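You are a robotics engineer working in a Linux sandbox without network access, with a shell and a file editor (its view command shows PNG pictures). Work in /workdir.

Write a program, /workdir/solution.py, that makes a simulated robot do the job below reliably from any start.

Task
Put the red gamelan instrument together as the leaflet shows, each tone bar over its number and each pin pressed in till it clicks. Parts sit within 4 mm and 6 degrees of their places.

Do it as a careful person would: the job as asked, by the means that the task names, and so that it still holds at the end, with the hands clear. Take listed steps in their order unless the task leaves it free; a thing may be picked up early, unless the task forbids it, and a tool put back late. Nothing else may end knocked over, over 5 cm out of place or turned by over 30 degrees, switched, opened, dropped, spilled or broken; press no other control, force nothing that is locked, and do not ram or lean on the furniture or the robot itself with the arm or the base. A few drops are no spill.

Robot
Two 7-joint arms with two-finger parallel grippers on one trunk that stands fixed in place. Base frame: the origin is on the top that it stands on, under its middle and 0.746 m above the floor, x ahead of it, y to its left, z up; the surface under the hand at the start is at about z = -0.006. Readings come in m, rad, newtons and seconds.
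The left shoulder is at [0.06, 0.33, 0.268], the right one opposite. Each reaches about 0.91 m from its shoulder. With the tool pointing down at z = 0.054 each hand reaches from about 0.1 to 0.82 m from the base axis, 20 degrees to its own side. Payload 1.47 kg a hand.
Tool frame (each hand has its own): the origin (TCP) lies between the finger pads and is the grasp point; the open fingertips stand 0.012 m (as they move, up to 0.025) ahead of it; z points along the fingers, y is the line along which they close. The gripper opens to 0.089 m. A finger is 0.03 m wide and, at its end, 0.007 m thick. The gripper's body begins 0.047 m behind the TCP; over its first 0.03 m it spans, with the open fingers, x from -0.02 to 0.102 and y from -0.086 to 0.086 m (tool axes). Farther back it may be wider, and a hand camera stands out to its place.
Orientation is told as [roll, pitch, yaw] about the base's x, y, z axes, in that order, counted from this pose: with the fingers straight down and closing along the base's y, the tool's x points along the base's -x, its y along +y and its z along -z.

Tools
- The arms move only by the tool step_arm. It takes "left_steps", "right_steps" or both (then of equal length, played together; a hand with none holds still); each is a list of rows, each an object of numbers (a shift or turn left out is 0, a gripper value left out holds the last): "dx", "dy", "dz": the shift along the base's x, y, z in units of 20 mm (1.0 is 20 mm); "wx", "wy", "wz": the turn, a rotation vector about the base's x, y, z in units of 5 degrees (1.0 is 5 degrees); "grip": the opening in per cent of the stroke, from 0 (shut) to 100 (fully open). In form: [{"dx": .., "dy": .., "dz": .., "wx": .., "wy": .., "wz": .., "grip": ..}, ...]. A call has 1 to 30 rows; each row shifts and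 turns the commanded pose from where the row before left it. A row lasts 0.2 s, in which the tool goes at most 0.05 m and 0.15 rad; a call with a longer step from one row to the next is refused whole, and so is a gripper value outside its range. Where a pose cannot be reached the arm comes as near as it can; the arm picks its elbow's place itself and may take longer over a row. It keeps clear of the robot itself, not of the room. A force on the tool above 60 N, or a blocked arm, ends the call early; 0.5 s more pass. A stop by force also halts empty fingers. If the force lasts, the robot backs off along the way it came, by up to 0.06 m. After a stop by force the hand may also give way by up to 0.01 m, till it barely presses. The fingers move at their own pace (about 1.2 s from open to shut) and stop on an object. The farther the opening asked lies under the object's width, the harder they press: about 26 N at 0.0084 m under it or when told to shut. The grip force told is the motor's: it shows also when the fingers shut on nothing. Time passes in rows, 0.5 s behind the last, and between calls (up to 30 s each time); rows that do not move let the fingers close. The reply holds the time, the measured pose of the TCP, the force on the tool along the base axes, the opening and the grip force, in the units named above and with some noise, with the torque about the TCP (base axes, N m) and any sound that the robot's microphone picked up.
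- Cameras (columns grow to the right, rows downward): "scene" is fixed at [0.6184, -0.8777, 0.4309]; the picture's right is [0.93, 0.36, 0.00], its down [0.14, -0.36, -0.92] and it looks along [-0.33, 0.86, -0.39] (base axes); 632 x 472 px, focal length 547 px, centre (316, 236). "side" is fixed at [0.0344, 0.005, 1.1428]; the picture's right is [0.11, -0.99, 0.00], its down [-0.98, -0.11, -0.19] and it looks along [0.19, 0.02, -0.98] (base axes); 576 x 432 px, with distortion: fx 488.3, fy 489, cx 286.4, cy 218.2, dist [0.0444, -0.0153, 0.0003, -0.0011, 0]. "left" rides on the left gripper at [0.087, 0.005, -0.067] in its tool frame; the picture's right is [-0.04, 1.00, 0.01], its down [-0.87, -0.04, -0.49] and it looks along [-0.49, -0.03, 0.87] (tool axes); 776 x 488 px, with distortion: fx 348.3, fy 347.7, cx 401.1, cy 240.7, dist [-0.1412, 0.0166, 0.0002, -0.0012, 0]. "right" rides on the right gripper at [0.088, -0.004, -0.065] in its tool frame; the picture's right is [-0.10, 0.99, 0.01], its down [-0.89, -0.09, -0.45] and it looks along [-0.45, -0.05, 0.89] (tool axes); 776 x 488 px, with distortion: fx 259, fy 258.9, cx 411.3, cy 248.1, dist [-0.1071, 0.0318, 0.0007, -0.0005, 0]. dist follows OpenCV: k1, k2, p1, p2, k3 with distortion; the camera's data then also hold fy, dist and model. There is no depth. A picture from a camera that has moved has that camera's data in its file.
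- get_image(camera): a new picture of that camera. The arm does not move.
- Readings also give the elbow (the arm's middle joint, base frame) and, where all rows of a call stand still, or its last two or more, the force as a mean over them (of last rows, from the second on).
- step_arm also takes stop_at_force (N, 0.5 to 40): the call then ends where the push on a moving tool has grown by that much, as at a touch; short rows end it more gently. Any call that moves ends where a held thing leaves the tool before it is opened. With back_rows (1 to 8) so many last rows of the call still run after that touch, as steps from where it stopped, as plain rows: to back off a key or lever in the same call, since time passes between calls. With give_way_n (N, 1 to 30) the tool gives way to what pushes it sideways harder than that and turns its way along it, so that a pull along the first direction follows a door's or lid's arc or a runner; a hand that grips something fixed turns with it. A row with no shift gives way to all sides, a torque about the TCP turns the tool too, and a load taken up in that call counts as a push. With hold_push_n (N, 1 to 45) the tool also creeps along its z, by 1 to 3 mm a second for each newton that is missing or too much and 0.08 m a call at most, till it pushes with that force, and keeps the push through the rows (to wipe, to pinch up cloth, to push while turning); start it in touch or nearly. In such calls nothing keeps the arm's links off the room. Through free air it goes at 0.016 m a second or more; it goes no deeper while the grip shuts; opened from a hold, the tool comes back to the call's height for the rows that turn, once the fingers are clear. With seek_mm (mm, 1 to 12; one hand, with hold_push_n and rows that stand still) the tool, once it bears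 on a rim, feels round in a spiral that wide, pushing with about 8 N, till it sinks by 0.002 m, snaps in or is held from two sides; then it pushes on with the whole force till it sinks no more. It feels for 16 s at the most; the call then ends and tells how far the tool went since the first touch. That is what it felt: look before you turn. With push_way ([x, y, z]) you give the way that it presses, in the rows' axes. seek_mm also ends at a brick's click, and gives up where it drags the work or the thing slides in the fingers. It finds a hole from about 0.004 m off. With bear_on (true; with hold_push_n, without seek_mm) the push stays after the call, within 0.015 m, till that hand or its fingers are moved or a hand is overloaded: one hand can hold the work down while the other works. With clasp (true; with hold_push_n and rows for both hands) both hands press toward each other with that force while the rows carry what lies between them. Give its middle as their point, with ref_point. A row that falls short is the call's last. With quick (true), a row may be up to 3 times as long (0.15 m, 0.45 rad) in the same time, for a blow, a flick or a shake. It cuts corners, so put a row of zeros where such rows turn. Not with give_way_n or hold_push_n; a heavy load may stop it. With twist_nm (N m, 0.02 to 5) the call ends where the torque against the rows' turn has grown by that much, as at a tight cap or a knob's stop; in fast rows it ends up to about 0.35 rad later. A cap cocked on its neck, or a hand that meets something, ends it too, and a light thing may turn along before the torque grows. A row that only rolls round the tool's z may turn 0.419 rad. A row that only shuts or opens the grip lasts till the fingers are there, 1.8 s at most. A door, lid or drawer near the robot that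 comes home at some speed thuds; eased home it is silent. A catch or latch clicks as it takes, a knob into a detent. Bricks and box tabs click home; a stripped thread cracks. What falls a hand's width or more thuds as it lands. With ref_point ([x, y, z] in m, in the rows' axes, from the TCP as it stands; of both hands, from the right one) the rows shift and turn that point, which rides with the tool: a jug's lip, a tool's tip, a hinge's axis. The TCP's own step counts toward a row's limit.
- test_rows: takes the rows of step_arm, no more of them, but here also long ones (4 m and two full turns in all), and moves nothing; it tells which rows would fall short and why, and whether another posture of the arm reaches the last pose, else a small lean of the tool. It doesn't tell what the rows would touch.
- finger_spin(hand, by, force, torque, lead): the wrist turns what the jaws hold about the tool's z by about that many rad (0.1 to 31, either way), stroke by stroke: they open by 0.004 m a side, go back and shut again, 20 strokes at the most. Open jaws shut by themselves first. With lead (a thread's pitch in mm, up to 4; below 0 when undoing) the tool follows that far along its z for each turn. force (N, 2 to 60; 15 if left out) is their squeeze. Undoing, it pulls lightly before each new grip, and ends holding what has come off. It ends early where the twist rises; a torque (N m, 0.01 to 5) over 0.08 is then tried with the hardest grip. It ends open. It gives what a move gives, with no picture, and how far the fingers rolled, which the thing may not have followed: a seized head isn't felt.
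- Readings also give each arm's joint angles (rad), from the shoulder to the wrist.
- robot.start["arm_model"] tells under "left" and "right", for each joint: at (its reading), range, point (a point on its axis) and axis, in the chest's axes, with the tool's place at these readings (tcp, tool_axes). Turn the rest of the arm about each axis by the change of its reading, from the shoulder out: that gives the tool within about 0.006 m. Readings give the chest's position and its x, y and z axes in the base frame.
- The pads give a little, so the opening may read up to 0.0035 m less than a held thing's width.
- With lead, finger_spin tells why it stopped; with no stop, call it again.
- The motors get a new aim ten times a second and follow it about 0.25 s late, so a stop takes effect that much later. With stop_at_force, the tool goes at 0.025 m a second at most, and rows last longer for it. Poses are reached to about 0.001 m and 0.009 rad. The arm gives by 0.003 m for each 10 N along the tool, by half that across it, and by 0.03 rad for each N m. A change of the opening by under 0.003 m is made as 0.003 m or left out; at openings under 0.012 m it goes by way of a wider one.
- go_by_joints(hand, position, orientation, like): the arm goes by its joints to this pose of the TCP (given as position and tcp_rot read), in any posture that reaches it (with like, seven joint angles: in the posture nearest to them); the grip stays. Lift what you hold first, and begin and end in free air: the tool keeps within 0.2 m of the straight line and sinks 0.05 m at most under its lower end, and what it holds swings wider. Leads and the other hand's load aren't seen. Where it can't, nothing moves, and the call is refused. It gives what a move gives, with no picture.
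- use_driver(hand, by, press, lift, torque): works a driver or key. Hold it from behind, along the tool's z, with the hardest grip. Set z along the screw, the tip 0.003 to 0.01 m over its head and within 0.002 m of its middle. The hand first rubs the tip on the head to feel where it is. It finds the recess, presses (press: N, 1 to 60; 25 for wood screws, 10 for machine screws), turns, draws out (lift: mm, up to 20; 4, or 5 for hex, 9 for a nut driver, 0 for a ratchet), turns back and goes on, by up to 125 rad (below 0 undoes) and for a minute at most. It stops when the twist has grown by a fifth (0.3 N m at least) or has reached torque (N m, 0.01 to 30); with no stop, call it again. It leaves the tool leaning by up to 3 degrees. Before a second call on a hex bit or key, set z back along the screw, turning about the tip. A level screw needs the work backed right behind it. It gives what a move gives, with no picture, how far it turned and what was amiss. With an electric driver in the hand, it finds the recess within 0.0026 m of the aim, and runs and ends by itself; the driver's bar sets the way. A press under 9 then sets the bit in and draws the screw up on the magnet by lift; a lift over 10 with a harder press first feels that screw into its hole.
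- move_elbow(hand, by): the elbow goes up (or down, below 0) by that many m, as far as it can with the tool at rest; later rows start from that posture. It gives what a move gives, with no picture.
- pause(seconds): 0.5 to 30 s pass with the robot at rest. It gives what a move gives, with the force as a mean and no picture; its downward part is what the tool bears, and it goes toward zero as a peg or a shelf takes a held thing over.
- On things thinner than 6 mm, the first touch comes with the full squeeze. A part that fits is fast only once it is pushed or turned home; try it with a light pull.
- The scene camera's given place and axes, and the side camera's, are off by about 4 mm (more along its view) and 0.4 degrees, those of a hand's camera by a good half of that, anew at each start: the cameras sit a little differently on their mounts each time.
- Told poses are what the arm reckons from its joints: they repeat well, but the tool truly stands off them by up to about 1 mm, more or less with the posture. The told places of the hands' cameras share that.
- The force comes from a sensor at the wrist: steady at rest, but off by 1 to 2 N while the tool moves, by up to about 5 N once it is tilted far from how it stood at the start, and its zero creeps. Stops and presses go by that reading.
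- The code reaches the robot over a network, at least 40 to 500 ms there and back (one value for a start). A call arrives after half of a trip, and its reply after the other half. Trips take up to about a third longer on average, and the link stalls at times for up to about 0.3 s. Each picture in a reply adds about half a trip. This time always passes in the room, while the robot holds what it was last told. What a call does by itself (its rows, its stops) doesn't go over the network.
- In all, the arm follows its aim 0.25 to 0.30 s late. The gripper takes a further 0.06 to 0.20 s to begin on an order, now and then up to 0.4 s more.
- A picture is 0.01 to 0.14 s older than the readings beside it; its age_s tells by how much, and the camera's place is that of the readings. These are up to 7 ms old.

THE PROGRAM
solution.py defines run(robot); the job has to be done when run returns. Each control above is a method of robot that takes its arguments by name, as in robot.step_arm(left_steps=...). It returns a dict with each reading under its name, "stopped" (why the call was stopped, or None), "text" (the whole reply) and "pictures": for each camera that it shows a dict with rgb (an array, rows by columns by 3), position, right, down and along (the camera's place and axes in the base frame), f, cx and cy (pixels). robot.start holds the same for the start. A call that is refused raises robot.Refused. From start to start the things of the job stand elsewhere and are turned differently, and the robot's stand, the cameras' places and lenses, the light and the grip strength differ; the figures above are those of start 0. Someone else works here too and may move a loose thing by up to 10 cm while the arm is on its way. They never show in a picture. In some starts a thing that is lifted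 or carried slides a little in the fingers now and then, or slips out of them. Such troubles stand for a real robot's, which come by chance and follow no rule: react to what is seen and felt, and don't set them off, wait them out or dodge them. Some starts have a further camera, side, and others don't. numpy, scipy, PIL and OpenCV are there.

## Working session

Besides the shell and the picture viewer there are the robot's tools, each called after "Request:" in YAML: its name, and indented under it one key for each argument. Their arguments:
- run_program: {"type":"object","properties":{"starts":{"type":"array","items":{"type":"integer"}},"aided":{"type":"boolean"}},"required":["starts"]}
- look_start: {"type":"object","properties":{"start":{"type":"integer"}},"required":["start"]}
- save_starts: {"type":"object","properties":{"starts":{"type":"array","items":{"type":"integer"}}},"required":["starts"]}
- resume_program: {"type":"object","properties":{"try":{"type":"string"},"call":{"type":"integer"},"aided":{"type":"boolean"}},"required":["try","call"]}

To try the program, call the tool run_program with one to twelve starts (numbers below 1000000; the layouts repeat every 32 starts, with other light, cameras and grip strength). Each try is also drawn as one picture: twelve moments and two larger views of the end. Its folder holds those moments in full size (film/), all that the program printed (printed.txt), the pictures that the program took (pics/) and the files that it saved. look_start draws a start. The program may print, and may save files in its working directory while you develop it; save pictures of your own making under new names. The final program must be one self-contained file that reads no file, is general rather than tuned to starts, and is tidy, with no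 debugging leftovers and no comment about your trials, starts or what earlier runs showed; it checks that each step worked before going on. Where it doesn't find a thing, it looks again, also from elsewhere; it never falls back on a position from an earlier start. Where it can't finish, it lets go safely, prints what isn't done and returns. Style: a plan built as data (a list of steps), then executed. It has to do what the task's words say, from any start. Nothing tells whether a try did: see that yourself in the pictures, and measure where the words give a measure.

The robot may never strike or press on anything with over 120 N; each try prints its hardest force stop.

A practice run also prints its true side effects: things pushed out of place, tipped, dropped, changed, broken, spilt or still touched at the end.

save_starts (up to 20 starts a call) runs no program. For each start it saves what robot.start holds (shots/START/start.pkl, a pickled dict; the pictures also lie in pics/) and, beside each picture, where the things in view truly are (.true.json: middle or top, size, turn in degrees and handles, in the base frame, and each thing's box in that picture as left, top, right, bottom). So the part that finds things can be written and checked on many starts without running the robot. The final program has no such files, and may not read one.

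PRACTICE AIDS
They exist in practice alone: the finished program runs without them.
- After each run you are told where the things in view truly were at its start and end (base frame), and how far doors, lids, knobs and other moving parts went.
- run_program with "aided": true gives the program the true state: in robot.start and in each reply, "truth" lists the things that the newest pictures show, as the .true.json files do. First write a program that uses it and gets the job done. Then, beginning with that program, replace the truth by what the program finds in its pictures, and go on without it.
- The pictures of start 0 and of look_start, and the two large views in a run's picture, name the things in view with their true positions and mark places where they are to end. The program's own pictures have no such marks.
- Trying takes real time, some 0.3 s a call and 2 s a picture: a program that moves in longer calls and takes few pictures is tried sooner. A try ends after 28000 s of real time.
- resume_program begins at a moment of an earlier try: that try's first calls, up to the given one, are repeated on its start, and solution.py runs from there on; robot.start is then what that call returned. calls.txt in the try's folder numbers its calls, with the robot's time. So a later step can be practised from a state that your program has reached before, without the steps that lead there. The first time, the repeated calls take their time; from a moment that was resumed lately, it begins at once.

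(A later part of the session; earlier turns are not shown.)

```bash
cd /workdir && cat src/70_stock.py src/50_room.py
```

```text
# --------------------------------------------------------------------------
# Keeping track of the parts
# --------------------------------------------------------------------------

TILES = np.array([(-0.17, 0.14, 0), (-0.15, 0.42, 0), (0.17, 0.42, 0), (0.13, 0.14, 0)])
SIDE = {"left": np.array([1, 1, 1]), "right": np.array([1, -1, 1])}


class Stock:
    """Where the parts were last seen, and the looking that keeps this up to date."""

    def __init__(self, body, room):
        self.body, self.room = body, room
        self.loose, self.overviews = [], []

    @property
    def believed(self):
        return [part for part in self.loose if part.score > part.kind.sure - 0.04]

    def measure_room(self):
        """Finds the furniture and the trough, and takes pictures of the whole table."""
        body, room, views = self.body, self.room, []
        for hand in HANDS:
            views += body.sweep([hand], (0.31, 0.08, 0) * SIDE[hand] + self.jitter(0.02), [(0, 0.04, 0.5) * SIDE[hand]])
        room.find_trough(views)
        views.append(body.look("scene"))
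        room.find_furniture(views)
        for hand in HANDS[::-1]:
            x, y, z = room.trough[:3, 3]
            q, _ = body.arms[hand].solve(pose(TOOL_DOWN, [(x, np.clip(0.05 * SIDE[hand][1], y - 0.12, y + 0.12), z + 0.15)]))
            for q[0, 6] in np.copysign(1.9, body.joints(hand)[6]) * np.array([1, 0, -1]):
                body.travel(hand, q)
                views.append(body.look(hand))
            views += self.scan(TILES * SIDE[hand])
        room.calibrate(views)
        room.find_furniture(views)
        self.overviews = views[3:]
        for view in self.overviews:
            view.block(room.screens)

    def jitter(self, size):
        return self.body.random.uniform(-size, size, 3) * [1, 1, 0]

    def scan(self, tiles, height=0.38):
        """Pictures from above of these places, which are told from the trough's middle."""
        views = []
        for tile in tiles:
            with suppress(NoWay):
                views += self.body.sweep(HANDS, np.append(self.room.trough[:2, 3], self.room.table_z) + tile, [height * EZ])
        return views

    def take_stock(self, kind, views, tries, centre=np.zeros(3), radius=FAR):
        """Brings what is known of this kind's family within the radius in line with the views."""
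        def wanted(points):
            return (norm((points - centre)[..., :2]) < radius) & self.room.on_table(points)

        earlier = [part for part in self.loose if part.kind in kind.family and wanted(part.centre)]
        earlier = {part: near for part in earlier if (near := best_views(views, part.points, kind.view_count))}
        self.loose = [part for part in self.loose if part not in earlier]
        others = [Part(part.kind, part.frame) for part in self.loose + self.room.seated if part.kind in kind.family]
        again = [part.kind.polish(near, part.frame[None]) for part, near in earlier.items()]
        fresh = kind.family[len(kind.family) // 2].find(views, self.room.table_z, wanted, tries, others, again)
        self.loose += fresh
        return fresh

    def views_round(self, part):
        """Close pictures of the part from three sides; for a pin they go along the gaps between the things."""
        along, back = part.frame[:3, 1], self.room.trough[:3, 1]
        across = unit(np.cross(along, EZ) if abs(along[2]) < 0.7 else part.frame[:3, 2] * [1, 1, 0])
        across = self.room.trough[:3, 0] if isinstance(part.kind, Pin) else across
        outward = back * np.sign(back @ (part.centre - self.room.trough[:3, 3]))
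        offsets = -part.kind.view_spread * across, 0.03 * outward, part.kind.view_spread * across
        offsets = [offset + 0.265 * EZ + self.jitter(0.01) for offset in offsets]
        return self.body.sweep(HANDS, part.centre, offsets, along * isinstance(part.kind, Mallet))

    def seek(self, kind, reluctance):
        """Looks till parts of this kind show clearly: where they were, round there, then all over the table."""
        sure, phantoms = kind.sure, [np.full(3, FAR)]
        for _ in range(30):
            leads = [part for part in self.loose
                     if part.kind is kind and (part.score > sure or norm((phantoms - part.centre)[:, :2]).min() > 0.04)]
            if not leads:
                if sure < kind.enough + 0.03:
                    break
                tiles = np.concatenate([TILES * SIDE[hand] for hand in HANDS])
                self.take_stock(kind, self.scan([tile + self.jitter(0.1) for tile in tiles for _ in range(2)], 0.3), 30)
                sure, phantoms = sure - 0.06, phantoms[:1]
                continue
            lead = min(leads, key=lambda part: reluctance(part) - 10 * min(part.score, sure))
            phantoms.append(lead.centre)
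            with suppress(NoWay):
                views = self.views_round(lead)
                clear = [part for part in self.take_stock(kind, views, 4, lead.centre, 0.07) if part.kind is kind and part.score > sure]
                if clear:
                    return clear, views
                if lead.score > sure:
                    self.take_stock(kind, views, 12, lead.centre, 0.2)
            if lead in self.loose:
                self.loose.remove(lead)
        raise Missing(f"no {kind.name} is in sight")

    def sits(self, step, views):
        """Whether the views show the step's part in its seat."""
        return step.kind.sits(views, self.room.trough_drift(views) @ self.room.place(step.seat))

    def inspect(self, step):
        """The same, from new pictures all round the seat; a trough that has been moved is found again."""
        views = self.views_round(Part(step.kind, self.room.place(step.seat)))
        try:
            self.room.follow_trough(views)
        except Setback:
            self.room.follow_trough(self.scan(box([0], (-0.12, 0, 0.12), [0]), 0.45), 0.13)
            views = self.views_round(Part(step.kind, self.room.place(step.seat)))
        return self.sits(step, views)

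    def elbow_room(self, points):
        """How far the bare table top reaches round each of the points."""
        steps = np.arange(-0.9, 0.9, 0.005)
        cells = box(steps, steps, [self.room.table_z]).reshape(len(steps), len(steps), 3)
        bare = np.any([view.sees(cells) & (view.colour(cells) @ (GREEN - RED) > 0.15) for view in self.overviews], 0)
        bare = ndimage.binary_closing(bare) & self.room.on_table(cells, 0.03)
        for part in self.loose:
            bare[tuple(np.searchsorted(steps[:-1], part.points[:, :2].T - 0.0025))] = False
        return ndimage.map_coordinates(0.005 * ndimage.distance_transform_edt(bare), (points[..., :2].T + 0.9) / 0.005, order=1).T


# --------------------------------------------------------------------------
# The room
# --------------------------------------------------------------------------

WIDE = (30, 20, 14, 10, 6, 3)


def level_poses(xs, ys, z, degrees):
    x, y, yaw = combos(xs, ys, degrees)
    return pose(turn(EZ, yaw * DEGREE), np.c_[x, y, np.full_like(x, z)])


def locate(shape, views, frames, width):
    """The best of these poses of a large thing, slid on the level to where it matches."""
    frames = top_few(frames, shape.match(views[:3], frames, width), 5)
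    frames, scores = shape.climb(views, frames, np.geomspace(width, 0.006, 12), LEVEL)
    if scores.max() < 0.25:
        raise Setback("the table, the trough or the leaflet is not in sight")
    return frames[scores.argmax()]


def trace(shape, views, frame, spread, reaches):
    """The frame, shifted, turned on the level and scaled to fit the edges; and their share."""
    def moved(params):
        return pose(turn(EZ, params[3]) @ frame[:3, :3] * (1 + params[4]), frame[:3, 3] + params[:3])

    params, share = fit_edges(views, lambda params, _: carry(moved(params), shape.segments), shape.paint.tint, spread, reaches)
    return moved(params), share


class Room:
    """The furniture, and the trough with what is fitted to it. Till they are measured, narrow bounds hold."""

    def __init__(self):
        self.trough, self.table, self.page, self.scale, self.table_z = None, None, None, 1.0, 0.0
        self.space = Solid(box((-0.7, 0.64), (-0.8, 0.52), (-1, 2)))
        self.leaflet = Solid(np.concatenate([box((0.46, 1), (-1, 1), [0]), box((0.62, 1), (-1, 1), [0.29])]))
        self.camera_fixes, self.fitted = {}, {}

    @property
    def ceiling(self):
        """Nothing on the table but the leaflet reaches this high."""
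        return self.table_z + 0.135 * self.scale

    @property
    def seated(self):
        return [Part(step.kind, self.place(step.seat)) for step in self.fitted.values()]

    @property
    def fixtures(self):
        return [self.leaflet] + [Solid(carry(self.trough, self.scale * corners)) for corners in trough_boxes()]

    @property
    def screens(self):
        """The solids that hide things from the cameras, once these are calibrated."""
        tops = [Solid(np.concatenate([part.corners, part.corners + 0.003 * EZ])) for part in self.seated]
        return self.fixtures[:2] + tops if self.camera_fixes else []

    def gap(self, balls):
        return (np.minimum(-self.space.distance(balls[..., :3]), self.leaflet.distance(balls[..., :3])) - balls[..., 3]).min(-1)

    def on_table(self, points, margin=0.0):
        return (np.abs(carry(inv(self.table), points)[..., :2]) < np.array(TABLE_HALF) - margin).all(-1)

    def find_trough(self, views):
        frames = level_poses(np.arange(0.2, 0.46, 0.025), np.arange(-0.33, 0.34, 0.03), 0.05, np.arange(-122, -57, 8))
        rough = locate(TROUGH_TOP, views, frames, 0.025)
        scales, x, z = combos(np.arange(0.88, 1.13, 0.02), np.arange(-0.028, 0.029, 0.004), (-0.007, 0, 0.007))
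        frames = rough @ pose(at=np.c_[x, 0 * x, z])
        best = TROUGH.match(views, frames @ pose(scales[:, None, None] * np.eye(3)), 0.005).argmax()
        self.trough, self.scale = frames[best], scales[best]
        self.fit_trough(views)

    def fit_trough(self, views):
        """Fits the trough's place and size together with how each hand camera truly sits."""
        def model(params, view):
            fix = nudge(params[5:].reshape(2, 6)[HANDS.index(view.camera)])
            trough = self.trough @ pose(turn(EZ, params[3]) * (self.scale + params[4]), params[:3])
            return carry(view.frame @ inv(view.frame @ fix) @ trough, TROUGH.segments)

        spread = np.r_[0.01, 0.01, 0.01, 0.03, 0.03, np.tile([0.002, 0.002, 0.003, 0.005, 0.005, 0.005], 2)]
        params, share = fit_edges([v for v in views if v.camera in HANDS], model, TROUGH.paint.tint, spread, (8, 6, 4, 3, 2, 2))
        if share < 0.6:
            raise Setback("the trough does not show clearly")
        self.trough, self.scale = self.trough @ pose(turn(EZ, params[3]), params[:3]), self.scale + params[4]
        self.table_z = self.trough[2, 3] - TROUGH_HEIGHT * self.scale
        return nudge(params[5:].reshape(2, 6))

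    def calibrate(self, views):
        """Finds each hand camera's true seat and, from the leaflet's white, its colour cast."""
        paper = carry(self.page, box(np.linspace(-0.19, 0.19, 20), np.linspace(0.01, 0.21, 10), [0.003]))
        for hand, fix in zip(HANDS, self.fit_trough(views)):
            own = [view for view in views if view.camera == hand]
            whites = np.concatenate([view.colour(paper[view.sees(paper)]) for view in own] + [np.ones((1, 3))])
            self.camera_fixes[hand] = fix, np.exp(PAPER - np.median(whites - whites.mean(1, keepdims=True), 0))
            for view in own:
                view.correct(*self.camera_fixes[hand])

    def find_furniture(self, views):
        """The table, whose far edge and left end have walls near them, and the leaflet on its easel."""
        near = np.arange(-0.09, 0.1, 0.03)
        frames = level_poses(self.trough[0, 3] + near, self.trough[1, 3] + near, self.table_z, np.arange(-12, 13, 3))
        self.table, _ = trace(TABLE, views, locate(TABLE, views, frames, 0.04), (0.03, 0.03, 1e-5, 0.02, 1e-5), WIDE)
        self.space = Solid(carry(self.table, box((-1.1, TABLE_HALF[0] - 0.005), (-0.95, TABLE_HALF[1] + 0.08), (-1, 2))))
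        feet = level_poses(np.arange(-0.2, 0.21, 0.02), np.arange(0.15, 0.36, 0.012), -0.05 * self.scale, np.arange(-16, 17, 4))
        frames = np.concatenate([self.trough @ feet @ pose(size * turn(EX, LEAFLET_SLOPE)) for size in (0.98, 1.06)])
        self.page, _ = trace(LEAFLET, views, locate(LEAFLET, views, frames, 0.025), (0.01, 0.01, 0.002, 0.02, 0.05), WIDE)
        face = carry(self.page, LEAFLET.segments[:, 0])
        back = face - 0.02 * unit(self.page[:3, 2] * [1, 1, 0])
        self.leaflet = Solid(np.concatenate([face, back, face - 0.02 * self.page[:3, 1], back * [1, 1, 0] - 0.02 * EZ]))

    def place(self, frame):
        """A pose that is told in the trough's frame at scale 1, in the room."""
        return self.trough @ pose(frame[:3, :3], self.scale * frame[:3, 3])

    def trough_drift(self, views, reach=0.0):
        """The move that takes the trough to where these views show it: about where it was, or within reach of that."""
        frame = known = self.trough @ pose(self.scale * np.eye(3))
        if reach:
            near = np.arange(-reach, reach, 0.02)
            frame = locate(TROUGH_TOP, views, frame @ level_poses(near, near, 0, range(-30, 31, 6)), 0.02)
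            frame, _ = trace(TROUGH, views, frame, (0.01, 0.01, 1e-5, 0.03, 1e-5), WIDE[2:])
        seen, share = trace(TROUGH, views, frame, (0.002, 0.002, 1e-5, 0.005, 1e-5), (8, 5, 3, 2))
        if share < 0.4:
            raise Setback("the trough is not where it was")
        return seen @ inv(known)

    def follow_trough(self, views, reach=0.0):
        """Takes over the trough's place from several views, if it has moved by more than they may err."""
        moved = self.trough_drift(views, reach) @ self.trough
        if norm(carry(moved - self.trough, TROUGH.middles)).max() > 0.0015:
            self.trough = moved


def clutter_heights(views, cells, table_z, levels, part):
    """How high wood or brass may stand on each cell: up to where some view looks past both it and the part."""
    points = cells[..., None, :] + (table_z + levels)[:, None] * EZ
    blocked = np.ones(points.shape[:-1], bool)
    for view in views:
        unsure, cover = points[blocked], np.zeros(view.size[::-1], np.float32)
        cover[tuple(np.clip(view.project(part.points).round().astype(int), 0, view.size - 1).T[::-1])] = 1
        cover = ndimage.grey_closing(cover, int(0.014 * view.focal[0] / norm(part.centre - view.eye)) + 1)
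        warmth = cover + view.log @ np.float32(RED - (GREEN + BLUE) / 2)
        blocked[blocked] = ~view.sees(unsure) | (pick(warmth, view.project(unsure)) > 0.12)
        blocked = np.logical_and.accumulate(blocked, -1)
    return np.append(-FAR, levels + 0.003)[blocked.sum(-1)]


class Clutter:
    """The wooden stands and blocks round a part, as a field of distances. A bar lies above its rack."""
    CELL, HALF, TOP = 0.0025, 0.12, 0.06

    def __init__(self, room, part, views):
        self.origin = np.append(part.centre[:2] - self.HALF, room.table_z)
        steps, levels = np.arange(0, 2 * self.HALF, self.CELL), np.linspace(0.006, 0.025 * room.scale, 6)
        cells = box(steps + self.origin[0], steps + self.origin[1], [0]).reshape(len(steps), len(steps), 3)
        heights = clutter_heights(views, cells, room.table_z, levels, part)
        own = ndimage.binary_fill_holes(KDTree(part.points[:, :2]).query(cells[..., :2])[0] < 0.004)
        trough = np.any([solid.distance(cells) < 0.003 for solid in room.fixtures[:2]], 0)
        heights[own | trough | isinstance(part.kind, Bar)] = -FAR
        full = heights[..., None] > np.arange(0, self.TOP, self.CELL)
        full[0, 0, 0] = True
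        outside, inside = ndimage.distance_transform_edt(~full), ndimage.distance_transform_edt(full)
        self.field = self.CELL * np.where(full, 0.5 - inside, outside - 0.5)

    def distance(self, points):
        return ndimage.map_coordinates(self.field, np.moveaxis((points - self.origin) / self.CELL, -1, 0), order=1, cval=FAR)
```

```bash
cd /workdir && cat src/60_body.py; cat build.py; cat exp/c_len.py; cat exp/why.py; grep -n "def finger_clearance" -A22 src/10_arm.py; grep -n "def tip_reach" -B2 -A32 src/10_arm.py
```

```text
# --------------------------------------------------------------------------
# Moving and looking
# --------------------------------------------------------------------------

NOWHERE, EMPTY = np.array([[FAR, FAR, FAR, 0]]), 0.0015


class Body:
    """The robot's controls. Moves through free air are checked against the room and the robot."""

    def __init__(self, robot, room):
        self.robot, self.room, self.now, self.heard = robot, room, robot.start, ""
        self.arms = {hand: Arm(hand, robot.start) for hand in HANDS}
        self.loads, self.random = dict.fromkeys(HANDS), np.random.default_rng(0)
        self.mounts = {hand: inv(self.tool(hand)) @ self.look(hand).frame for hand in HANDS}

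    def call(self, control, **arguments):
        widths = {hand: self.opening(hand) for hand, load in self.loads.items() if load}
        try:
            self.now = getattr(self.robot, control)(**arguments)
        except self.robot.Refused as refusal:
            raise NoWay(f"{control} was refused: {refusal}") from refusal
        self.heard += self.now.get("heard") or ""
        for hand, width in widths.items():
            if self.opening(hand) < max(0.7 * width, EMPTY) or f"({hand} hand): the held thing left" in (self.now["stopped"] or ""):
                raise Slip(f"the {self.loads[hand].kind.name} slipped")

    def tool(self, hand):
        rot = Rotation.from_euler("xyz", self.now[f"{hand}_tcp_rot"]).as_matrix()
        return pose(rot @ TOOL_DOWN, self.now[f"{hand}_position"])

    def joints(self, hand):
        return np.array(self.now[f"{hand}_joint angles"])

    def opening(self, hand):
        return np.clip(self.now[f"{hand}_gripper_width"], 0, STROKE)

    def force(self, hand):
        return np.array(self.now[f"{hand}_contact_force"])

    def bulk(self, hand, q=None):
        """Balls round the arm's links, the hand and its load."""
        q = self.joints(hand)[None] if q is None else q
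        balls, load = hand_balls(self.opening(hand)), self.loads[hand]
        if load:
            balls = np.concatenate([balls, np.c_[load.corners, np.full(8, MM)]])
        return np.concatenate([self.arms[hand].link_balls(q), place_balls(self.arms[hand].chain(q)[0], balls)], 1)

    def gap(self, hand, q, low=False):
        """How clear the postures are of all but the other arm; low leaves out the fingers and the clutter."""
        balls = self.bulk(hand, q)
        floating = balls[:, :13] if low else balls
        if low:
            balls = np.concatenate([balls[:, :13], balls[:, 19:27]], 1)
        own = np.minimum(ball_gap(balls[:, 12:], self.arms[hand].column), ball_gap(balls[:, 12:], balls[:, :5]))
        return np.min([self.room.gap(balls), (floating[..., 2] - floating[..., 3]).min(1) - self.room.ceiling,
                       ball_gap(balls, np.concatenate([MAST, self.arms[OTHER[hand]].berth])), own - (0.008 if low else 0.015)], 0)

    def reach(self, hand, stages, low=False):
        """Postures for ways that pass through the stages' poses, and which ways are good."""
        q, good = self.arms[hand].solve(stages[0])
        good &= self.gap(hand, q) > 0.004
        postures = [q]
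        for goals in stages[1:]:
            q = q.copy()
            if good.any():
                q[good], fine = self.arms[hand].solve(goals[good], q[good])
                good[good] = fine & (self.gap(hand, q[good], low) > 0.002) & (np.abs(q - postures[-1])[good].max(1) < 1.3)
            postures.append(q)
        return np.stack(postures, 1), good

    def effort(self, hand, postures):
        return np.abs(postures[:, 0] - self.joints(hand)).max(1) + 0.5 * np.abs(postures[:, :, 4]).max(1)

    def hover(self, tools, load=None):
        """The tool poses, raised till the hand and its load are over the clutter."""
        balls = place_balls(tools, hand_balls(STROKE))
        lowest = np.minimum((balls[..., 2] - balls[..., 3]).min(-1), tools[..., 2, 3] - 0.033)
        if load:
            lowest = np.minimum(lowest, carry(tools, load.corners)[..., 2].min(-1))
        return shifted(tools, np.maximum(self.room.ceiling + 0.016 - lowest, 0)[..., None] * EZ)

    def leg_is_free(self, hand, starts, ends, mind_other):
        """For each leg: whether the joints can go straight, as go_by_joints asks, no nearer to things than its ends."""
        q = np.linspace(starts, ends, 21, axis=1)
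        flat = q.reshape(-1, 7)
        gaps = self.gap(hand, flat)
        if mind_other:
            gaps = np.minimum(gaps, ball_gap(self.bulk(hand, flat), self.bulk(OTHER[hand])) - 0.05)
        gaps, way = gaps.reshape(q.shape[:2]), self.arms[hand].chain(flat)[0][:, :3, 3].reshape(len(q), -1, 3)
        return ((gaps.min(1) > np.minimum(gaps[:, [0, -1]].min(1) - 0.002, 0.002))
                & (way[..., 2].min(1) > way[:, [0, -1], 2].min(1) - 0.04)
                & (norm(way - np.linspace(way[:, 0], way[:, -1], 21, axis=1)).max(1) < 0.17))

    def route(self, hand, goal, mind_other):
        """Postures that lead to the goal, by way of up to two others."""
        start, arm = self.joints(hand), self.arms[hand]
        if self.leg_is_free(hand, start[None], goal[None], mind_other)[0]:
            return [goal]
        for spread, count in itertools.product((0.15, 0.3, 0.5, 0.8), (1, 2)):
            vias = np.linspace(start, goal, count + 2)[1:-1] if count == 1 else np.array([start, goal])
            vias = vias + spread * (self.random.normal(size=(30, count, 7)) * [1, 1, 0, 1, 0.7, 0.7, 1] - [0, 1, 0, 0, 0, 0, 0])
            vias = np.clip(vias, arm.range[:, 0] + 0.15, arm.range[:, 1] - 0.15)
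            ways = np.concatenate([np.tile(start, (30, 1, 1)), vias, np.tile(goal, (30, 1, 1))], 1)
            flat = vias.reshape(-1, 7)
            clear = (self.gap(hand, flat) > 0.02) & (flat[:, 3] > 0.75) & (np.abs(flat[:, 5]) > 0.35)
            if mind_other:
                clear &= ball_gap(self.bulk(hand, flat), self.bulk(OTHER[hand])) > 0.07
            ways = ways[clear.reshape(30, count).all(1)]
            for leg in range(count + 1):
                if len(ways):
                    ways = ways[self.leg_is_free(hand, ways[:, leg], ways[:, leg + 1], mind_other)]
            if len(ways):
                return list(ways[np.abs(np.diff(ways, axis=1)).max(2).sum(1).argmin(), 1:])
        raise NoWay(f"the {hand} arm finds no free way")

    def swing(self, hand, q):
        tool = self.arms[hand].chain(q[None])[0][0]
        self.call("go_by_joints", hand=hand, position=tool[:3, 3].tolist(), like=q.tolist(),
                  orientation=Rotation.from_matrix(tool[:3, :3] @ TOOL_DOWN).as_euler("xyz").tolist())
        if self.now["stopped"]:
            raise Setback(f"the {hand} arm was stopped: {self.now['stopped']}")

    def follow(self, hand, route):
        """Goes from posture to posture; where the robot won't go by its joints, the tool glides along the same way."""
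        for q in route:
            try:
                self.swing(hand, q)
            except NoWay:
                for tool in self.arms[hand].chain(np.linspace(self.joints(hand), q, 6)[1:])[0]:
                    self.move(hand, tool)
                    if norm(twist_between(self.tool(hand), tool) * np.repeat([1, 0.1], 3)) > 0.01:
                        raise

    def park(self, hand, clear_of=NOWHERE, sight=NOWHERE):
        """Folds the arm away over its own foot, clear of these balls and, if it can, of the line of sight."""
        arm = self.arms[hand]
        radius, angle, z = combos((0.22, 0.3), np.arange(-30, 151, 15) * DEGREE, (0.36, 0.56))
        places = arm.shoulder * [1, 1, 0] + radius[:, None] * heading(angle * np.sign(arm.shoulder[1])) + z[:, None] * EZ
        q, _ = arm.solve(pose(TOOL_DOWN, places))
        q[:, 6] = np.clip(self.joints(hand)[6], -2, 2)
        gaps = np.minimum(ball_gap(self.bulk(hand, q), clear_of), ball_gap(self.bulk(hand, q), self.bulk(OTHER[hand])))
        costs = (np.abs(angle - 0.7) + 2 * radius - z - 20 * np.minimum(gaps, 0.1) + FAR * (self.gap(hand, q) < 0.02)
                 - 8 * np.minimum(ball_gap(self.bulk(hand, q)[:, 8:], sight), 0.05))
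        self.rise(hand)
        for goal in top_few(q[gaps > 0.015], -costs[gaps > 0.015], 8):
            with suppress(NoWay):
                return self.follow(hand, self.route(hand, goal, True))
        raise NoWay(f"the {hand} arm cannot get out of the way")

    def travel(self, hand, postures, sight=NOWHERE):
        """Goes to the first posture, with the other arm out of the way of all of them and of the line of sight."""
        self.rise(hand)
        route = self.route(hand, postures[0], False)
        stops = np.array([self.joints(hand), *route, *postures[1:]])
        balls = self.bulk(hand, np.linspace(stops[:-1], stops[1:], 12).reshape(-1, 7)).reshape(-1, 4)
        other = self.bulk(OTHER[hand])[0]
        if ball_gap(other, balls) < 0.075 or ball_gap(other[8:], sight) < 0:
            self.park(OTHER[hand], balls, sight)
        self.follow(hand, route)

    def step(self, hand, twist, speed, **options):
        """Shifts and turns the tool's aim evenly; tells why it was stopped, if it was."""
        count = int(np.clip(np.ceil(max(norm(twist[:3]) / (0.2 * speed), norm(twist[3:]) / 0.11)), 1, 30))
        row = dict(zip(("dx", "dy", "dz", "wx", "wy", "wz"), (twist / np.repeat([0.02, 5 * DEGREE], 3) / count).tolist()))
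        self.call("step_arm", **{f"{hand}_steps": [row] * count}, **options)
        return self.now["stopped"]

    def glide(self, hand, goal, speed=0.15, **options):
        return self.step(hand, twist_between(self.tool(hand), goal), speed, **options)

    def move(self, hand, goal, speed=0.15, **options):
        """A glide that has to get through."""
        if self.glide(hand, goal, speed, **options):
            raise Setback(f"the {hand} hand was stopped: {self.now['stopped']}")

    def rise(self, hand):
        tool = self.tool(hand)
        goal = self.hover(tool, self.loads[hand])
        if goal[2, 3] > tool[2, 3] + 0.008:
            self.move(hand, goal)

    def grip(self, hand, opening):
        if abs(self.opening(hand) - opening) > 0.001:
            self.call("step_arm", **{f"{hand}_steps": [{"grip": float(np.clip(100 * opening / STROKE, 0, 100))}]})
        return self.opening(hand)

    def look(self, camera):
        """A new picture, with the robot, the trough and the leaflet marked as standing in its way."""
        solids, balls = list(self.room.screens), [MAST]
        for hand, arm in self.arms.items():
            solids += [Solid(carry(self.tool(hand), corners)) for corners in hand_boxes(self.opening(hand), 0.002)]
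            bulk = self.bulk(hand)[0]
            balls += [arm.column, bulk[:13]] + [bulk[19:27]] * (hand != camera)
        view = View(camera, self.robot.get_image(camera=camera)["pictures"][camera], solids, np.concatenate(balls))
        if camera in self.room.camera_fixes:
            view.correct(*self.room.camera_fixes[camera])
        return view

    def sweep(self, hands, target, offsets, across=np.zeros(3)):
        """Pictures of the target from near these offsets from it, if it can be with that line across them."""
        dx, dy, dz, roll = combos((0, -0.05, 0.05, -0.11, 0.11), (0, -0.06, 0.06, -0.13, 0.13), (0, 0.06), around(12))
        aside, options = np.c_[dx, dy, dz], []
        for hand in hands:
            eyes = target + np.array(offsets)[:, None] + aside
            tools = pose(axes(target - eyes, heading(roll)) @ turn(EX, -0.17), eyes) @ inv(self.mounts[hand])
            postures, good = self.reach(hand, tools)
            costs = (self.effort(hand, postures) + 40 * norm(aside) + self.random.random(len(good)) * 0.4
                     + 10 * max(norm((target - self.arms[hand].shoulder)[:2]), 0.45) + 4 * np.abs(tools[0, :, :3, 0] @ across))
            options += [(costs[k], hand, postures[k], tools[:, k]) for k in top_few(np.flatnonzero(good), -costs[good], 2)]
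        for _, hand, postures, tools in sorted(options, key=lambda option: option[0]):
            with suppress(NoWay):
                self.travel(hand, postures, np.linspace([*target, 0.12], [*(target + np.mean(offsets, 0)), 0.07], 5))
                views = [self.look(hand)]
                for tool in tools[1:]:
                    self.move(hand, tool)
                    views.append(self.look(hand))
                return views
        raise NoWay("no camera gets a view of the place")


"""python3 build.py [final] [key=value ...]   (dev options: until=sim s, resume=checkpoint, code=file)"""
import glob,sys,os
src=''.join(open(f).read() for f in sorted(glob.glob('/workdir/src/*.py')))
if 'final' not in sys.argv:
    opt=dict(a.split('=',1) for a in sys.argv[1:])
    if 'until' in opt: opt['until']=float(opt['until'])
    if 'code' in opt: opt['code']=open(opt['code']).read()
    if 'resume' in opt: opt['resume']=os.path.abspath(opt['resume'])
    src+=f'\nOPT = {opt!r}\n'+open('/workdir/tap.py').read()
compile(src,'solution.py','exec'); open('/workdir/solution.py','w').write(src); print(len(src.splitlines()),'lines')
body, room, stock, planner = job.body, job.room, job.stock, job.planner
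pin = plan[7].kind; allg = pin.grasps
pins = [p for p in stock.loose if p.kind is pin and p.score > 0.7]
def free(p):
    L = stock.loose; stock.loose = [x for x in L if x is not p and x.score > x.kind.sure]
    r = stock.elbow_room(p.centre + 0.035 * heading(around(8))[None]).min(); stock.loose = L
    return r + 0.1 * min(room.leaflet.distance(p.centre), 0.12)
spot = max(pins, key=free).centre
for yaw, slide, depth, roll in [(90, 0, 6, 0), (90, 5, 6, 0), (90, 10, 6, 0), (90, 13, 6, 0), (96, 0, 6, 0), (102, 0, 6, 0), (90, 0, 3.5, 0), (90, 5, 6.8, 0)]:
    try:
        parts, views = stock.seek(pin, lambda p: 100 * norm(p.centre - spot)); part = min(parts, key=lambda p: norm(p.centre - spot)); spot = part.centre
        pin.grasps = pin.pinches(SHIFT, y=[-17], depth=[depth], yaw=[yaw], slide=[slide], roll=[roll])
        way = planner.choose(part, None, None); hand = way.hand; tool = part.frame @ way.grasp['tool']
        body.travel(hand, way.postures); body.grip(hand, way.opening); body.move(hand, backed(tool, 0.02)); job.creep(hand, tool, 4)
        ws = [body.grip(hand, 0)]; body.move(hand, shifted(tool, 0.012 * EZ), 0.03); body.look(hand); n0 = D.n
        for k in range(6):
            ws.append(body.opening(hand))
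            if ws[-1] < 0.035: break
            body.step(hand, np.r_[0.015 * (-1) ** k * tool[:3, 0], 0, 0, 0], 0.2); body.call('pause', seconds=4)
        body.look(hand); print(yaw, slide, depth, 'pics', n0, D.n, (np.array(ws) * 1e3).round(1), 'F', body.now[hand + '_gripper_force'])
        job.creep(hand, tool, 3); body.grip(hand, body.opening(hand) + 0.01); body.rise(hand)
    except Setback as e: print(yaw, slide, depth, e)
# why.py run:e(choose) ... : re-plan with current code; map of clutter with planned fingers
from dev import *
ims=[]
def breakdown(job,part,way,cl):
    T=(part.frame@way.grasp['tool'])[None]; P=carry(T,hand_points(np.array([way.opening])))[0]; room=job.room
    d=lambda parts:min([min(KDTree(o.points).query(P)[0].min()-MM,np.subtract(*finger_clearance(carry(inv(T),o.points),np.array([way.opening])))[0]) for o in parts if o is not part]+[1])
    return f"seated {d(room.seated)*1e3:.1f} fix {min(s.distance(P).min() for s in room.fixtures)*1e3:.1f} foot {min(s.distance(P).min() for a in job.body.arms.values() for s in a.foot)*1e3:.1f} loose {d(job.stock.believed)*1e3:.1f} clut {cl.distance(P).min()*1e3:.1f} floor {(P[:,2].min()-room.table_z)*1e3:.1f} lean {np.degrees(lean(T))[0]:.0f} y {way.grasp['tool'][:3,1].round(2)} x {carry(inv(T[0]),part.frame[:3,3])[0]*1e3:.0f}"
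for a in sys.argv[1:]:
    r,e=a.split(':') if ':' in a else (r,a); c=ev(r,e); job=c['job']; part,seat,cl=c['args'][:3]; room=job.room
    job.stock.loose=[o for o in job.stock.loose if o is part or not o.views or o.overlap([q for q in job.stock.loose if q.score>o.score])<0.42]
    if not os.environ.get('MISS'): job.planner.misses=[]; job.planner.rests=[]
    cl=Clutter(room,part,part.views); t=time.time(); way=job.planner.choose(part,seat,cl); print(a,show(part),'->',show(way),f'{time.time()-t:.1f}s')
    for use in (FIT,PASS,SHIFT):
        for w in job.planner.pickups(part,use,cl)[:1]: print('    ',show(w),breakdown(job,part,w,cl))
    H=(cl.field<0).sum(2)*2.5; im=cv2.applyColorMap(np.clip(H*4,0,255).astype(np.uint8),cv2.COLORMAP_VIRIDIS); im=cv2.resize(im,None,fx=8,fy=8,interpolation=0)
    px=lambda P:(((P-cl.origin)[:,1::-1]/cl.CELL+.5)*8).astype(int)
    for p in px(part.points): cv2.circle(im,tuple(p),1,(255,0,255),-1)
    for o in job.stock.loose:
        if o is not part:
            for p in px(o.points): cv2.circle(im,tuple(p),1,(255,255,255) if o.score>o.kind.sure else (120,120,120),-1)
    for s in room.fixtures[1:5]+sum((x.foot for x in job.body.arms.values()),[]): cv2.polylines(im,[cv2.convexHull(px(s.corners))],True,(0,0,255),2)
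    if way.hand:
        P=carry(part.frame@way.grasp['tool'],hand_points(np.array([way.opening]))[0]); P=P[P[:,2]<P[:,2].min()+0.015]
        for p in px(P): cv2.circle(im,tuple(p),2,(0,160,255),-1)
    for v in part.views[:2]:
        x=over(v,[part],4)
        if way.hand:
            for p in (v.project(P)+.5)*4: cv2.circle(x,tuple(p.astype(int)),1,(0,255,255),-1)
        x=crop(v,x,part.centre,0.075,4,330); cv2.putText(x,a,(4,14),0,0.5,(0,255,255)); ims.append(x)
    ims.append(cv2.resize(im[::-1,::-1][144:-144,144:-144],(330,330),interpolation=cv2.INTER_AREA))
mont(ims,'v/a.png',3)
39:def finger_clearance(points, openings):
40-    """How far the fingers' ends keep from points in the tool frame, and how far short they would land on them."""
41-    out, back = np.abs(points[..., 1]) - openings[:, None] / 2, tip_reach(openings)[:, None] - points[..., 2]
42-    thickness = np.interp(back, (0.007, 0.013), (0.006, 0.012))
43-    beyond = np.stack([np.abs(points[..., 0]) - FINGER_HALF, np.maximum(-out, out - thickness), np.maximum(-back, back - 0.04)], -1)
44-    short = (back - out * (out > 0.006)).max(-1, where=beyond.max(-1) < -MM, initial=0)
45-    return norm(np.maximum(beyond, 0)).min(-1, initial=FAR), short
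46-
47-
48-def hand_balls(opening):
49-    """Balls (x, y, z, radius) that cover the hand, in the tool frame; the first six are the fingers'."""
50-    half = opening / 2
51-    pairs = [(0, half + 0.005, tip_reach(opening) - 0.012, 0.019), (0, half + 0.018, -0.022, 0.023),
52-             (0, 0.042 + 0.66 * half, -0.052, 0.02), (0.005, 0.025, -0.075, 0.037), (0, 0.015, -0.125, 0.042)]
53-    single = [(0, 0, -0.18, 0.05), (-0.042, 0, -0.103, 0.027), (0.094, 0, -0.083, 0.025), (0.06, 0, -0.11, 0.018)]
54-    return np.array([(x, side * y, z, r) for x, y, z, r in pairs for side in (1, -1)] + single)
55-
56-
57-def place_balls(frames, balls):
58-    centres = carry(frames, balls[:, :3])
59-    return np.concatenate([centres, np.broadcast_to(balls[:, 3:], centres.shape[:-1] + (1,))], -1)
60-
61-
10-
11-
12:def tip_reach(opening):
13-    """How far the fingertips stand ahead of the TCP; the fingers swing on 55 mm links."""
14-    return np.sqrt(0.055 ** 2 - (opening / 2 - 0.009) ** 2) - 0.0299
15-
16-
17-def hand_boxes(opening, margin):
18-    """Convex pieces of the fingers and the palm, in the tool frame."""
19-    half, tip, wide = opening / 2, tip_reach(opening), (-FINGER_HALF - margin, FINGER_HALF + margin)
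20-    root = box(wide, (half - margin, half + 0.013 + 2 * margin), [tip - 0.04])
21-    finger = np.concatenate([root, box(wide, (half - margin, half + 0.008 + margin), [tip + margin])])
22-    link = np.concatenate([root, box(wide, (0, 0.06 + 0.6 * half + margin), (-0.042 - 0.3 * half, -0.075))])
23-    return [finger, link, finger * [1, -1, 1], link * [1, -1, 1], box((-0.027, 0.038), (-0.056, 0.056), (-0.044, -0.15))]
24-
25-
26-def hand_points(openings):
27-    """Points on the fingers, the palm and the camera for each opening, in the tool frame."""
28-    half, tip = openings[:, None] / 2, tip_reach(openings)[:, None]
29-    out, back = np.array([(0, 0), (3, 0), (6, 0), (6, 7), (12, 13), (12, 21), (12, 30), (13, 39)]).T * MM
30-    share = np.linspace(0.2, 1, 5)
31-    y = np.c_[half + out, (1 - share) * (half + 0.013) + share * (0.058 + 0.68 * half)]
32-    z = np.c_[tip - back, (1 - share) * (tip - 0.039) + share * (-0.041 - 0.45 * half)]
33-    sides = [np.stack([np.full_like(y, x), side * y, z], -1) for x in np.linspace(-1, 1, 5) * FINGER_HALF for side in (1, -1)]
34-    palm = np.concatenate([box((-0.025, 0.005, 0.035), np.linspace(-0.053, 0.053, 5), [-0.046]),
35-                           box((0.075, 0.114), (-0.022, 0.022), [-0.066]), box([-0.058], (-0.018, 0.018), [-0.084])])
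36-    return np.concatenate(sides + [np.broadcast_to(palm, (len(y),) + palm.shape)], 1)
37-
38-
39-def finger_clearance(points, openings):
40-    """How far the fingers' ends keep from points in the tool frame, and how far short they would land on them."""
41-    out, back = np.abs(points[..., 1]) - openings[:, None] / 2, tip_reach(openings)[:, None] - points[..., 2]
42-    thickness = np.interp(back, (0.007, 0.013), (0.006, 0.012))
43-    beyond = np.stack([np.abs(points[..., 0]) - FINGER_HALF, np.maximum(-out, out - thickness), np.maximum(-back, back - 0.04)], -1)
44-    short = (back - out * (out > 0.006)).max(-1, where=beyond.max(-1) < -MM, initial=0)
```

```bash
cd /workdir && ./py exp/why.py 020_start5:92 93 94 022_start17:122 133 2>&1 | cut -c1-220; cat tap.py | head -120
```

```text
020_start5:92 <pin [436.304 175.315   4.963] 0.90> -> Way(14.1 left use 2 c 2.6 w 49 o 61) 5.4s
     Way(15.9 left use 1 c 1.4 w 5 o 12) seated 0.8 fix 4.8 foot 240.0 loose 34.3 clut -6.1 floor 2.0 lean 10 y [ 0.98  0.   -0.17] x 43
     Way(8.6 left use 2 c 2.6 w 49 o 61) seated 23.5 fix 4.4 foot 268.6 loose 0.8 clut -0.4 floor 3.3 lean 26 y [ 0.13 -0.99 -0.06] x 15
93 <pin [439.128 225.049   4.963] 0.87> -> Way(21.6 right use 2 c 2.1 w 49 o 61) 5.3s
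     Way(30.5 left use 1 c 0.9 w 5 o 12) seated 1.5 fix 5.0 foot 246.7 loose -9.5 clut -6.7 floor 2.0 lean 10 y [ 0.98  0.   -0.17] x 28
     Way(16.1 right use 2 c 2.1 w 49 o 61) seated 8.9 fix 6.7 foot 181.2 loose -8.1 clut 0.4 floor 6.6 lean 0 y [-0.14  0.99  0.  ] x -7
94 <pin [445.315 275.118   4.963] 0.80> -> Way(19.1 left use 1 c 0.5 w 5 o 12) 2.9s
     Way(17.8 left use 1 c 0.5 w 5 o 12) seated 0.5 fix 2.3 foot 259.6 loose 33.4 clut -7.8 floor 0.7 lean 0 y [-1. -0.  0.] x -43
     Way(16.2 left use 2 c 1.8 w 49 o 61) seated 6.0 fix 7.2 foot 247.8 loose -8.2 clut -0.1 floor 6.6 lean 0 y [-0.26  0.97  0.  ] x -4
022_start17:122 <pin [ 436.038 -115.313   -2.009] 0.52> -> Way(17.2 left use 2 c 1.6 w 49 o 55) 3.2s
     Way(17.9 left use 1 c 1.0 w 5 o 12) seated 2.9 fix 8.0 foot 257.2 loose 165.6 clut -8.8 floor 0.6 lean 10 y [0.98 0.   0.17] x 44
     Way(11.7 left use 2 c 1.6 w 49 o 55) seated 4.4 fix 7.0 foot 192.8 loose 162.9 clut -5.1 floor 2.5 lean 0 y [ 0.26 -0.97  0.  ] x 14
133 <pin [ 436.398 -114.974   -2.009] 0.53> -> Way(18.4 left use 1 c 2.7 w 5 o 12) 2.9s
     Way(17.0 left use 1 c 2.7 w 5 o 12) seated 1.8 fix 4.7 foot 262.1 loose 111.6 clut -6.0 floor 2.7 lean 44 y [1. 0. 0.] x 13
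     Way(13.1 left use 2 c 2.1 w 49 o 55) seated 4.3 fix 3.6 foot 244.1 loose 165.2 clut -5.5 floor 5.5 lean 0 y [-0.26  0.97  0.  ] x -9

# ======================= development tap (never in the final file) =======================
import pickle, time, os, sys, io, traceback, types
np.set_printoptions(precision=1, suppress=True, linewidth=200)
G = globals(); D = types.SimpleNamespace(n=0, t=0, log=None, job=None, plan=None, ev=0, truth=None, t0=time.time())
def say(*a):
    if D.log: print(f"[{D.n} {D.t:.0f}s]", *a, file=D.log, flush=True)
    else: print(*a)
class Pk(pickle.Pickler):
    def persistent_id(self, o):
        if isinstance(o, View): return ('view', o.path, o.frame.tolist(), getattr(o, 'gains', None), o.depth.astype(np.float16).tobytes())
        if isinstance(o, Kind): return ('kind', o.name, float(o.scale))
        if isinstance(o, Tap): return ('robot',)
        if isinstance(o, Step): return ('step', o.task, float(o.kind.scale))
        if isinstance(o, (Way, Goal, Step, Meeting)): return ('tuple', type(o).__name__, tuple(o))
        if isinstance(o, type) and G.get(o.__name__) is o and o.__name__ in OWN: return ('class', o.__name__)
OWN = 'Part Room Body Stock Planner Job Arm Solid Clutter'.split()
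KINDS, VIEWS = {}, {}
def plan_of(scale):
    if scale not in KINDS: KINDS[scale] = _build_plan(scale)
    return KINDS[scale]
_build_plan = build_plan
def build_plan(scale): return plan_of(float(scale))
class Un(pickle.Unpickler):
    def persistent_load(self, p):
        if p[0] == 'view':
            if p[1] not in VIEWS:
                cam, pic = pickle.load(open(p[1], 'rb')); pic['rgb'] = cv2.imdecode(pic['rgb'], 1)
                v = View.__new__(View); _view_init(v, cam, pic, [], MAST[:1]); v.path = p[1]; v.raw = pic['rgb']
                v.correct(inv(v.frame) @ np.array(p[2]), np.ones(3) if p[3] is None else p[3])
                v.depth = np.frombuffer(p[4], np.float16).astype(float).reshape(v.depth.shape); VIEWS[p[1]] = v
            return VIEWS[p[1]]
        if p[0] == 'kind': return next(s.kind for s in plan_of(p[2]) if s.kind.name == p[1])
        if p[0] == 'step': return next(s for s in plan_of(p[2]) if s.task == p[1])
        if p[0] == 'tuple': return G[p[1]](*p[2]) if len(p[2]) == len(G[p[1]]._fields) else p[2]
        return G[p[1]] if p[0] == 'class' else None
def dump(o, f):
    import gzip
    with gzip.open(f, 'wb', 1) as h: Pk(h).dump(o)
def undump(f):
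    import gzip
    return Un(gzip.open(f, 'rb')).load()
_view_init, _correct = View.__init__, View.correct
def view_init(self, camera, picture, solids, balls):
    _view_init(self, camera, picture, solids, balls)
    if D.log:
        self.path = f'{D.dir}/v{D.n}.pkl'; pickle.dump((camera, dict(picture, rgb=cv2.imencode('.png', picture['rgb'], [cv2.IMWRITE_PNG_COMPRESSION, 1])[1])), open(f'd/v{D.n}.pkl', 'wb'))
def correct(self, fix, gains): self.gains = np.array(gains).tolist(); _correct(self, fix, gains)
View.__init__, View.correct = view_init, correct
class Halt(BaseException): pass
class Tap:
    def __init__(s, robot): s.robot, s.start, s.Refused = robot, robot.start, robot.Refused
    def __getattr__(s, name):
        def f(**k):
            D.n += 1
            try: r = getattr(s.robot, name)(**k)
            except s.Refused as e: say('REFUSED', name, k, e); raise
            if r.get('truth'): D.truth = r['truth']
            if name == 'get_image':
                for h, load in (D.job.body.loads.items() if hasattr(D.job, 'stock') and r.get('truth') else []):
                    if load and h == k['camera']:
                        T = D.job.body.tool(h); mid = {'pin': (0, -17, 0), 'scroll': (-12.5, 25, 0)}.get(load.kind.name, (0, 0, 0)); c = carry(T @ load.frame, np.array(mid) * MM * load.kind.scale)
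                        t = min(r['truth'], key=lambda t: norm(t['centre'] - c))
                        if norm(t['centre'] - c) < 0.05: say('   . HELD', load.kind.name, (t['centre'] - c) @ T[:3, :3] * 1e3, 'tilt', t.get('tilt'))
                return r
            D.t = r['time']; h = k.get('hand') or ('left' if 'left_steps' in k else 'right')
            extra = {a: b for a, b in r.items() if not a.startswith(('left', 'right', 'chest', 'head')) and a not in ('time', 'text', 'pictures', 'truth') and b}
            rows = k.get(h + '_steps', [])
            d = np.sum([[w.get(a, 0) * 20 for a in ('dx', 'dy', 'dz')] for w in rows], 0) if rows else ''
            say('   .', h[0], name[:2], d, *[f'{a[:9]}={b}' for a, b in k.items() if np.isscalar(b) and a != 'hand'], 'p', np.array(r[h + '_position']) * 1e3, 'F', np.array(r[h + '_contact_force']),
                f"w {r[h + '_gripper_width'] * 1e3:.1f}", *['TOUCH' if 'as much as was asked' in str(b) else f'{a}: {b}' for a, b in extra.items() if not a.startswith(('stopped ', 'stops so'))])
            if extra: print(D.n, r['text'], file=open('texts.txt', 'a'))
            if D.t > OPT.get('until', 1e9): raise Halt
            return r
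        return f
def tw(f): return np.r_[f[:3, 3] * 1e3, np.degrees(Rotation.from_matrix(f[:3, :3]).as_rotvec())]
def show(o):
    if isinstance(o, Part): return f'<{o.kind.name} {o.centre * 1e3} {o.score:.2f}>'
    if isinstance(o, Way): return f'Way({o.cost:.1f} {o.hand} ' + (f"use {o.grasp['use']} c {o.grasp['cost']:.1f} w {o.grasp['width'] * 1e3:.0f} o {o.opening * 1e3:.0f})" if o.hand else ')')
    if isinstance(o, Goal): return f'Goal({o.cost:.1f} lean {np.degrees(lean(o.tool)):.0f})'
    if isinstance(o, Step): return o.task
    if isinstance(o, Kind): return o.name
    if isinstance(o, (list, tuple)): return ' '.join(filter(None, map(show, o)))
    if isinstance(o, (str, bool, np.bool_)): return str(o)
    if isinstance(o, float): return f'{o:.4g}'
    return ''
def watch(cls, name, save=False, before=None, after=None):
    if not hasattr(cls, name): return
    inner = getattr(cls, name)
    def f(self, *a, **k):
        tag = ''
        if save and D.log: D.ev += 1; tag = f'e{D.ev}'; dump(dict(job=D.job, args=a, n=D.n, truth=D.truth), f'd/{tag}_{name}.gz')
        pre = before(self, *a) if before else None; t = time.process_time(); A = show(a)
        if name in ('carry_out', 'pick_up', 'hand_over', 'insert', 'press', 'set_down'): say('>>', name, tag, A)
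        try: r = inner(self, *a, **k)
        except Setback as e: say('!!', name, tag, e); raise
        if name not in ('carry_out', 'pick_up', 'hand_over', 'insert', 'press', 'set_down'):
            say(name, tag, A, '->', after(self, pre, r, *a) if after else show(r), f'({time.process_time() - t:.1f}s)')
        return r
    setattr(cls, name, f)
def install():
    for n in ('carry_out', 'pick_up', 'hand_over', 'insert', 'set_down'): watch(Job, n, True)
    watch(Job, 'press'); watch(Stock, 'take_stock', True); watch(Planner, 'choose', True); watch(Stock, 'sits', True); watch(Kind, 'seen_near', False, None, lambda s, p, r, v, f: None if r is None else tw(inv(f) @ r))
    watch(Job, 'measure_load', True, lambda s, h, *a: s.body.loads[h].frame, lambda s, p, r, h, *a: f'{tw(pose(at=-0.018 * EZ) @ s.body.loads[h].frame @ inv(p) @ pose(at=0.018 * EZ))}')
    watch(Room, 'trough_drift', False, None, lambda s, p, r, *a: tw(inv(s.trough) @ r @ s.trough))
    watch(Room, 'follow_trough', False, lambda s, *a: s.trough, lambda s, p, r, *a: tw(inv(p) @ s.trough))
_run, _job_init = run, Job.__init__
def job_init(self, robot): D.job = self; _job_init(self, robot)
Job.__init__ = job_init
def run(robot):
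    os.makedirs('d', exist_ok=True); D.log = open('log.txt', 'w'); D.dir = '/workdir/runs/' + os.path.basename(os.getcwd()) + '/d'; install(); tap = Tap(robot)
    say(os.getcwd())
    try:
        if OPT.get('resume'):
            c = undump(OPT['resume'].replace('@', os.path.basename(os.getcwd()).split('start')[-1])); job = D.job = c['job']; job.body.robot = tap; job.__dict__.setdefault('begun', set()); D.n = c['n']
            job.body.call('pause', seconds=0.5)
            if OPT.get('code'): exec(OPT["code"], dict(G, job=job, c=c, plan=build_plan(job.room.scale), robot=tap))
            else: job.execute(build_plan(job.room.scale))
        else:
            if OPT.get('only'):
```

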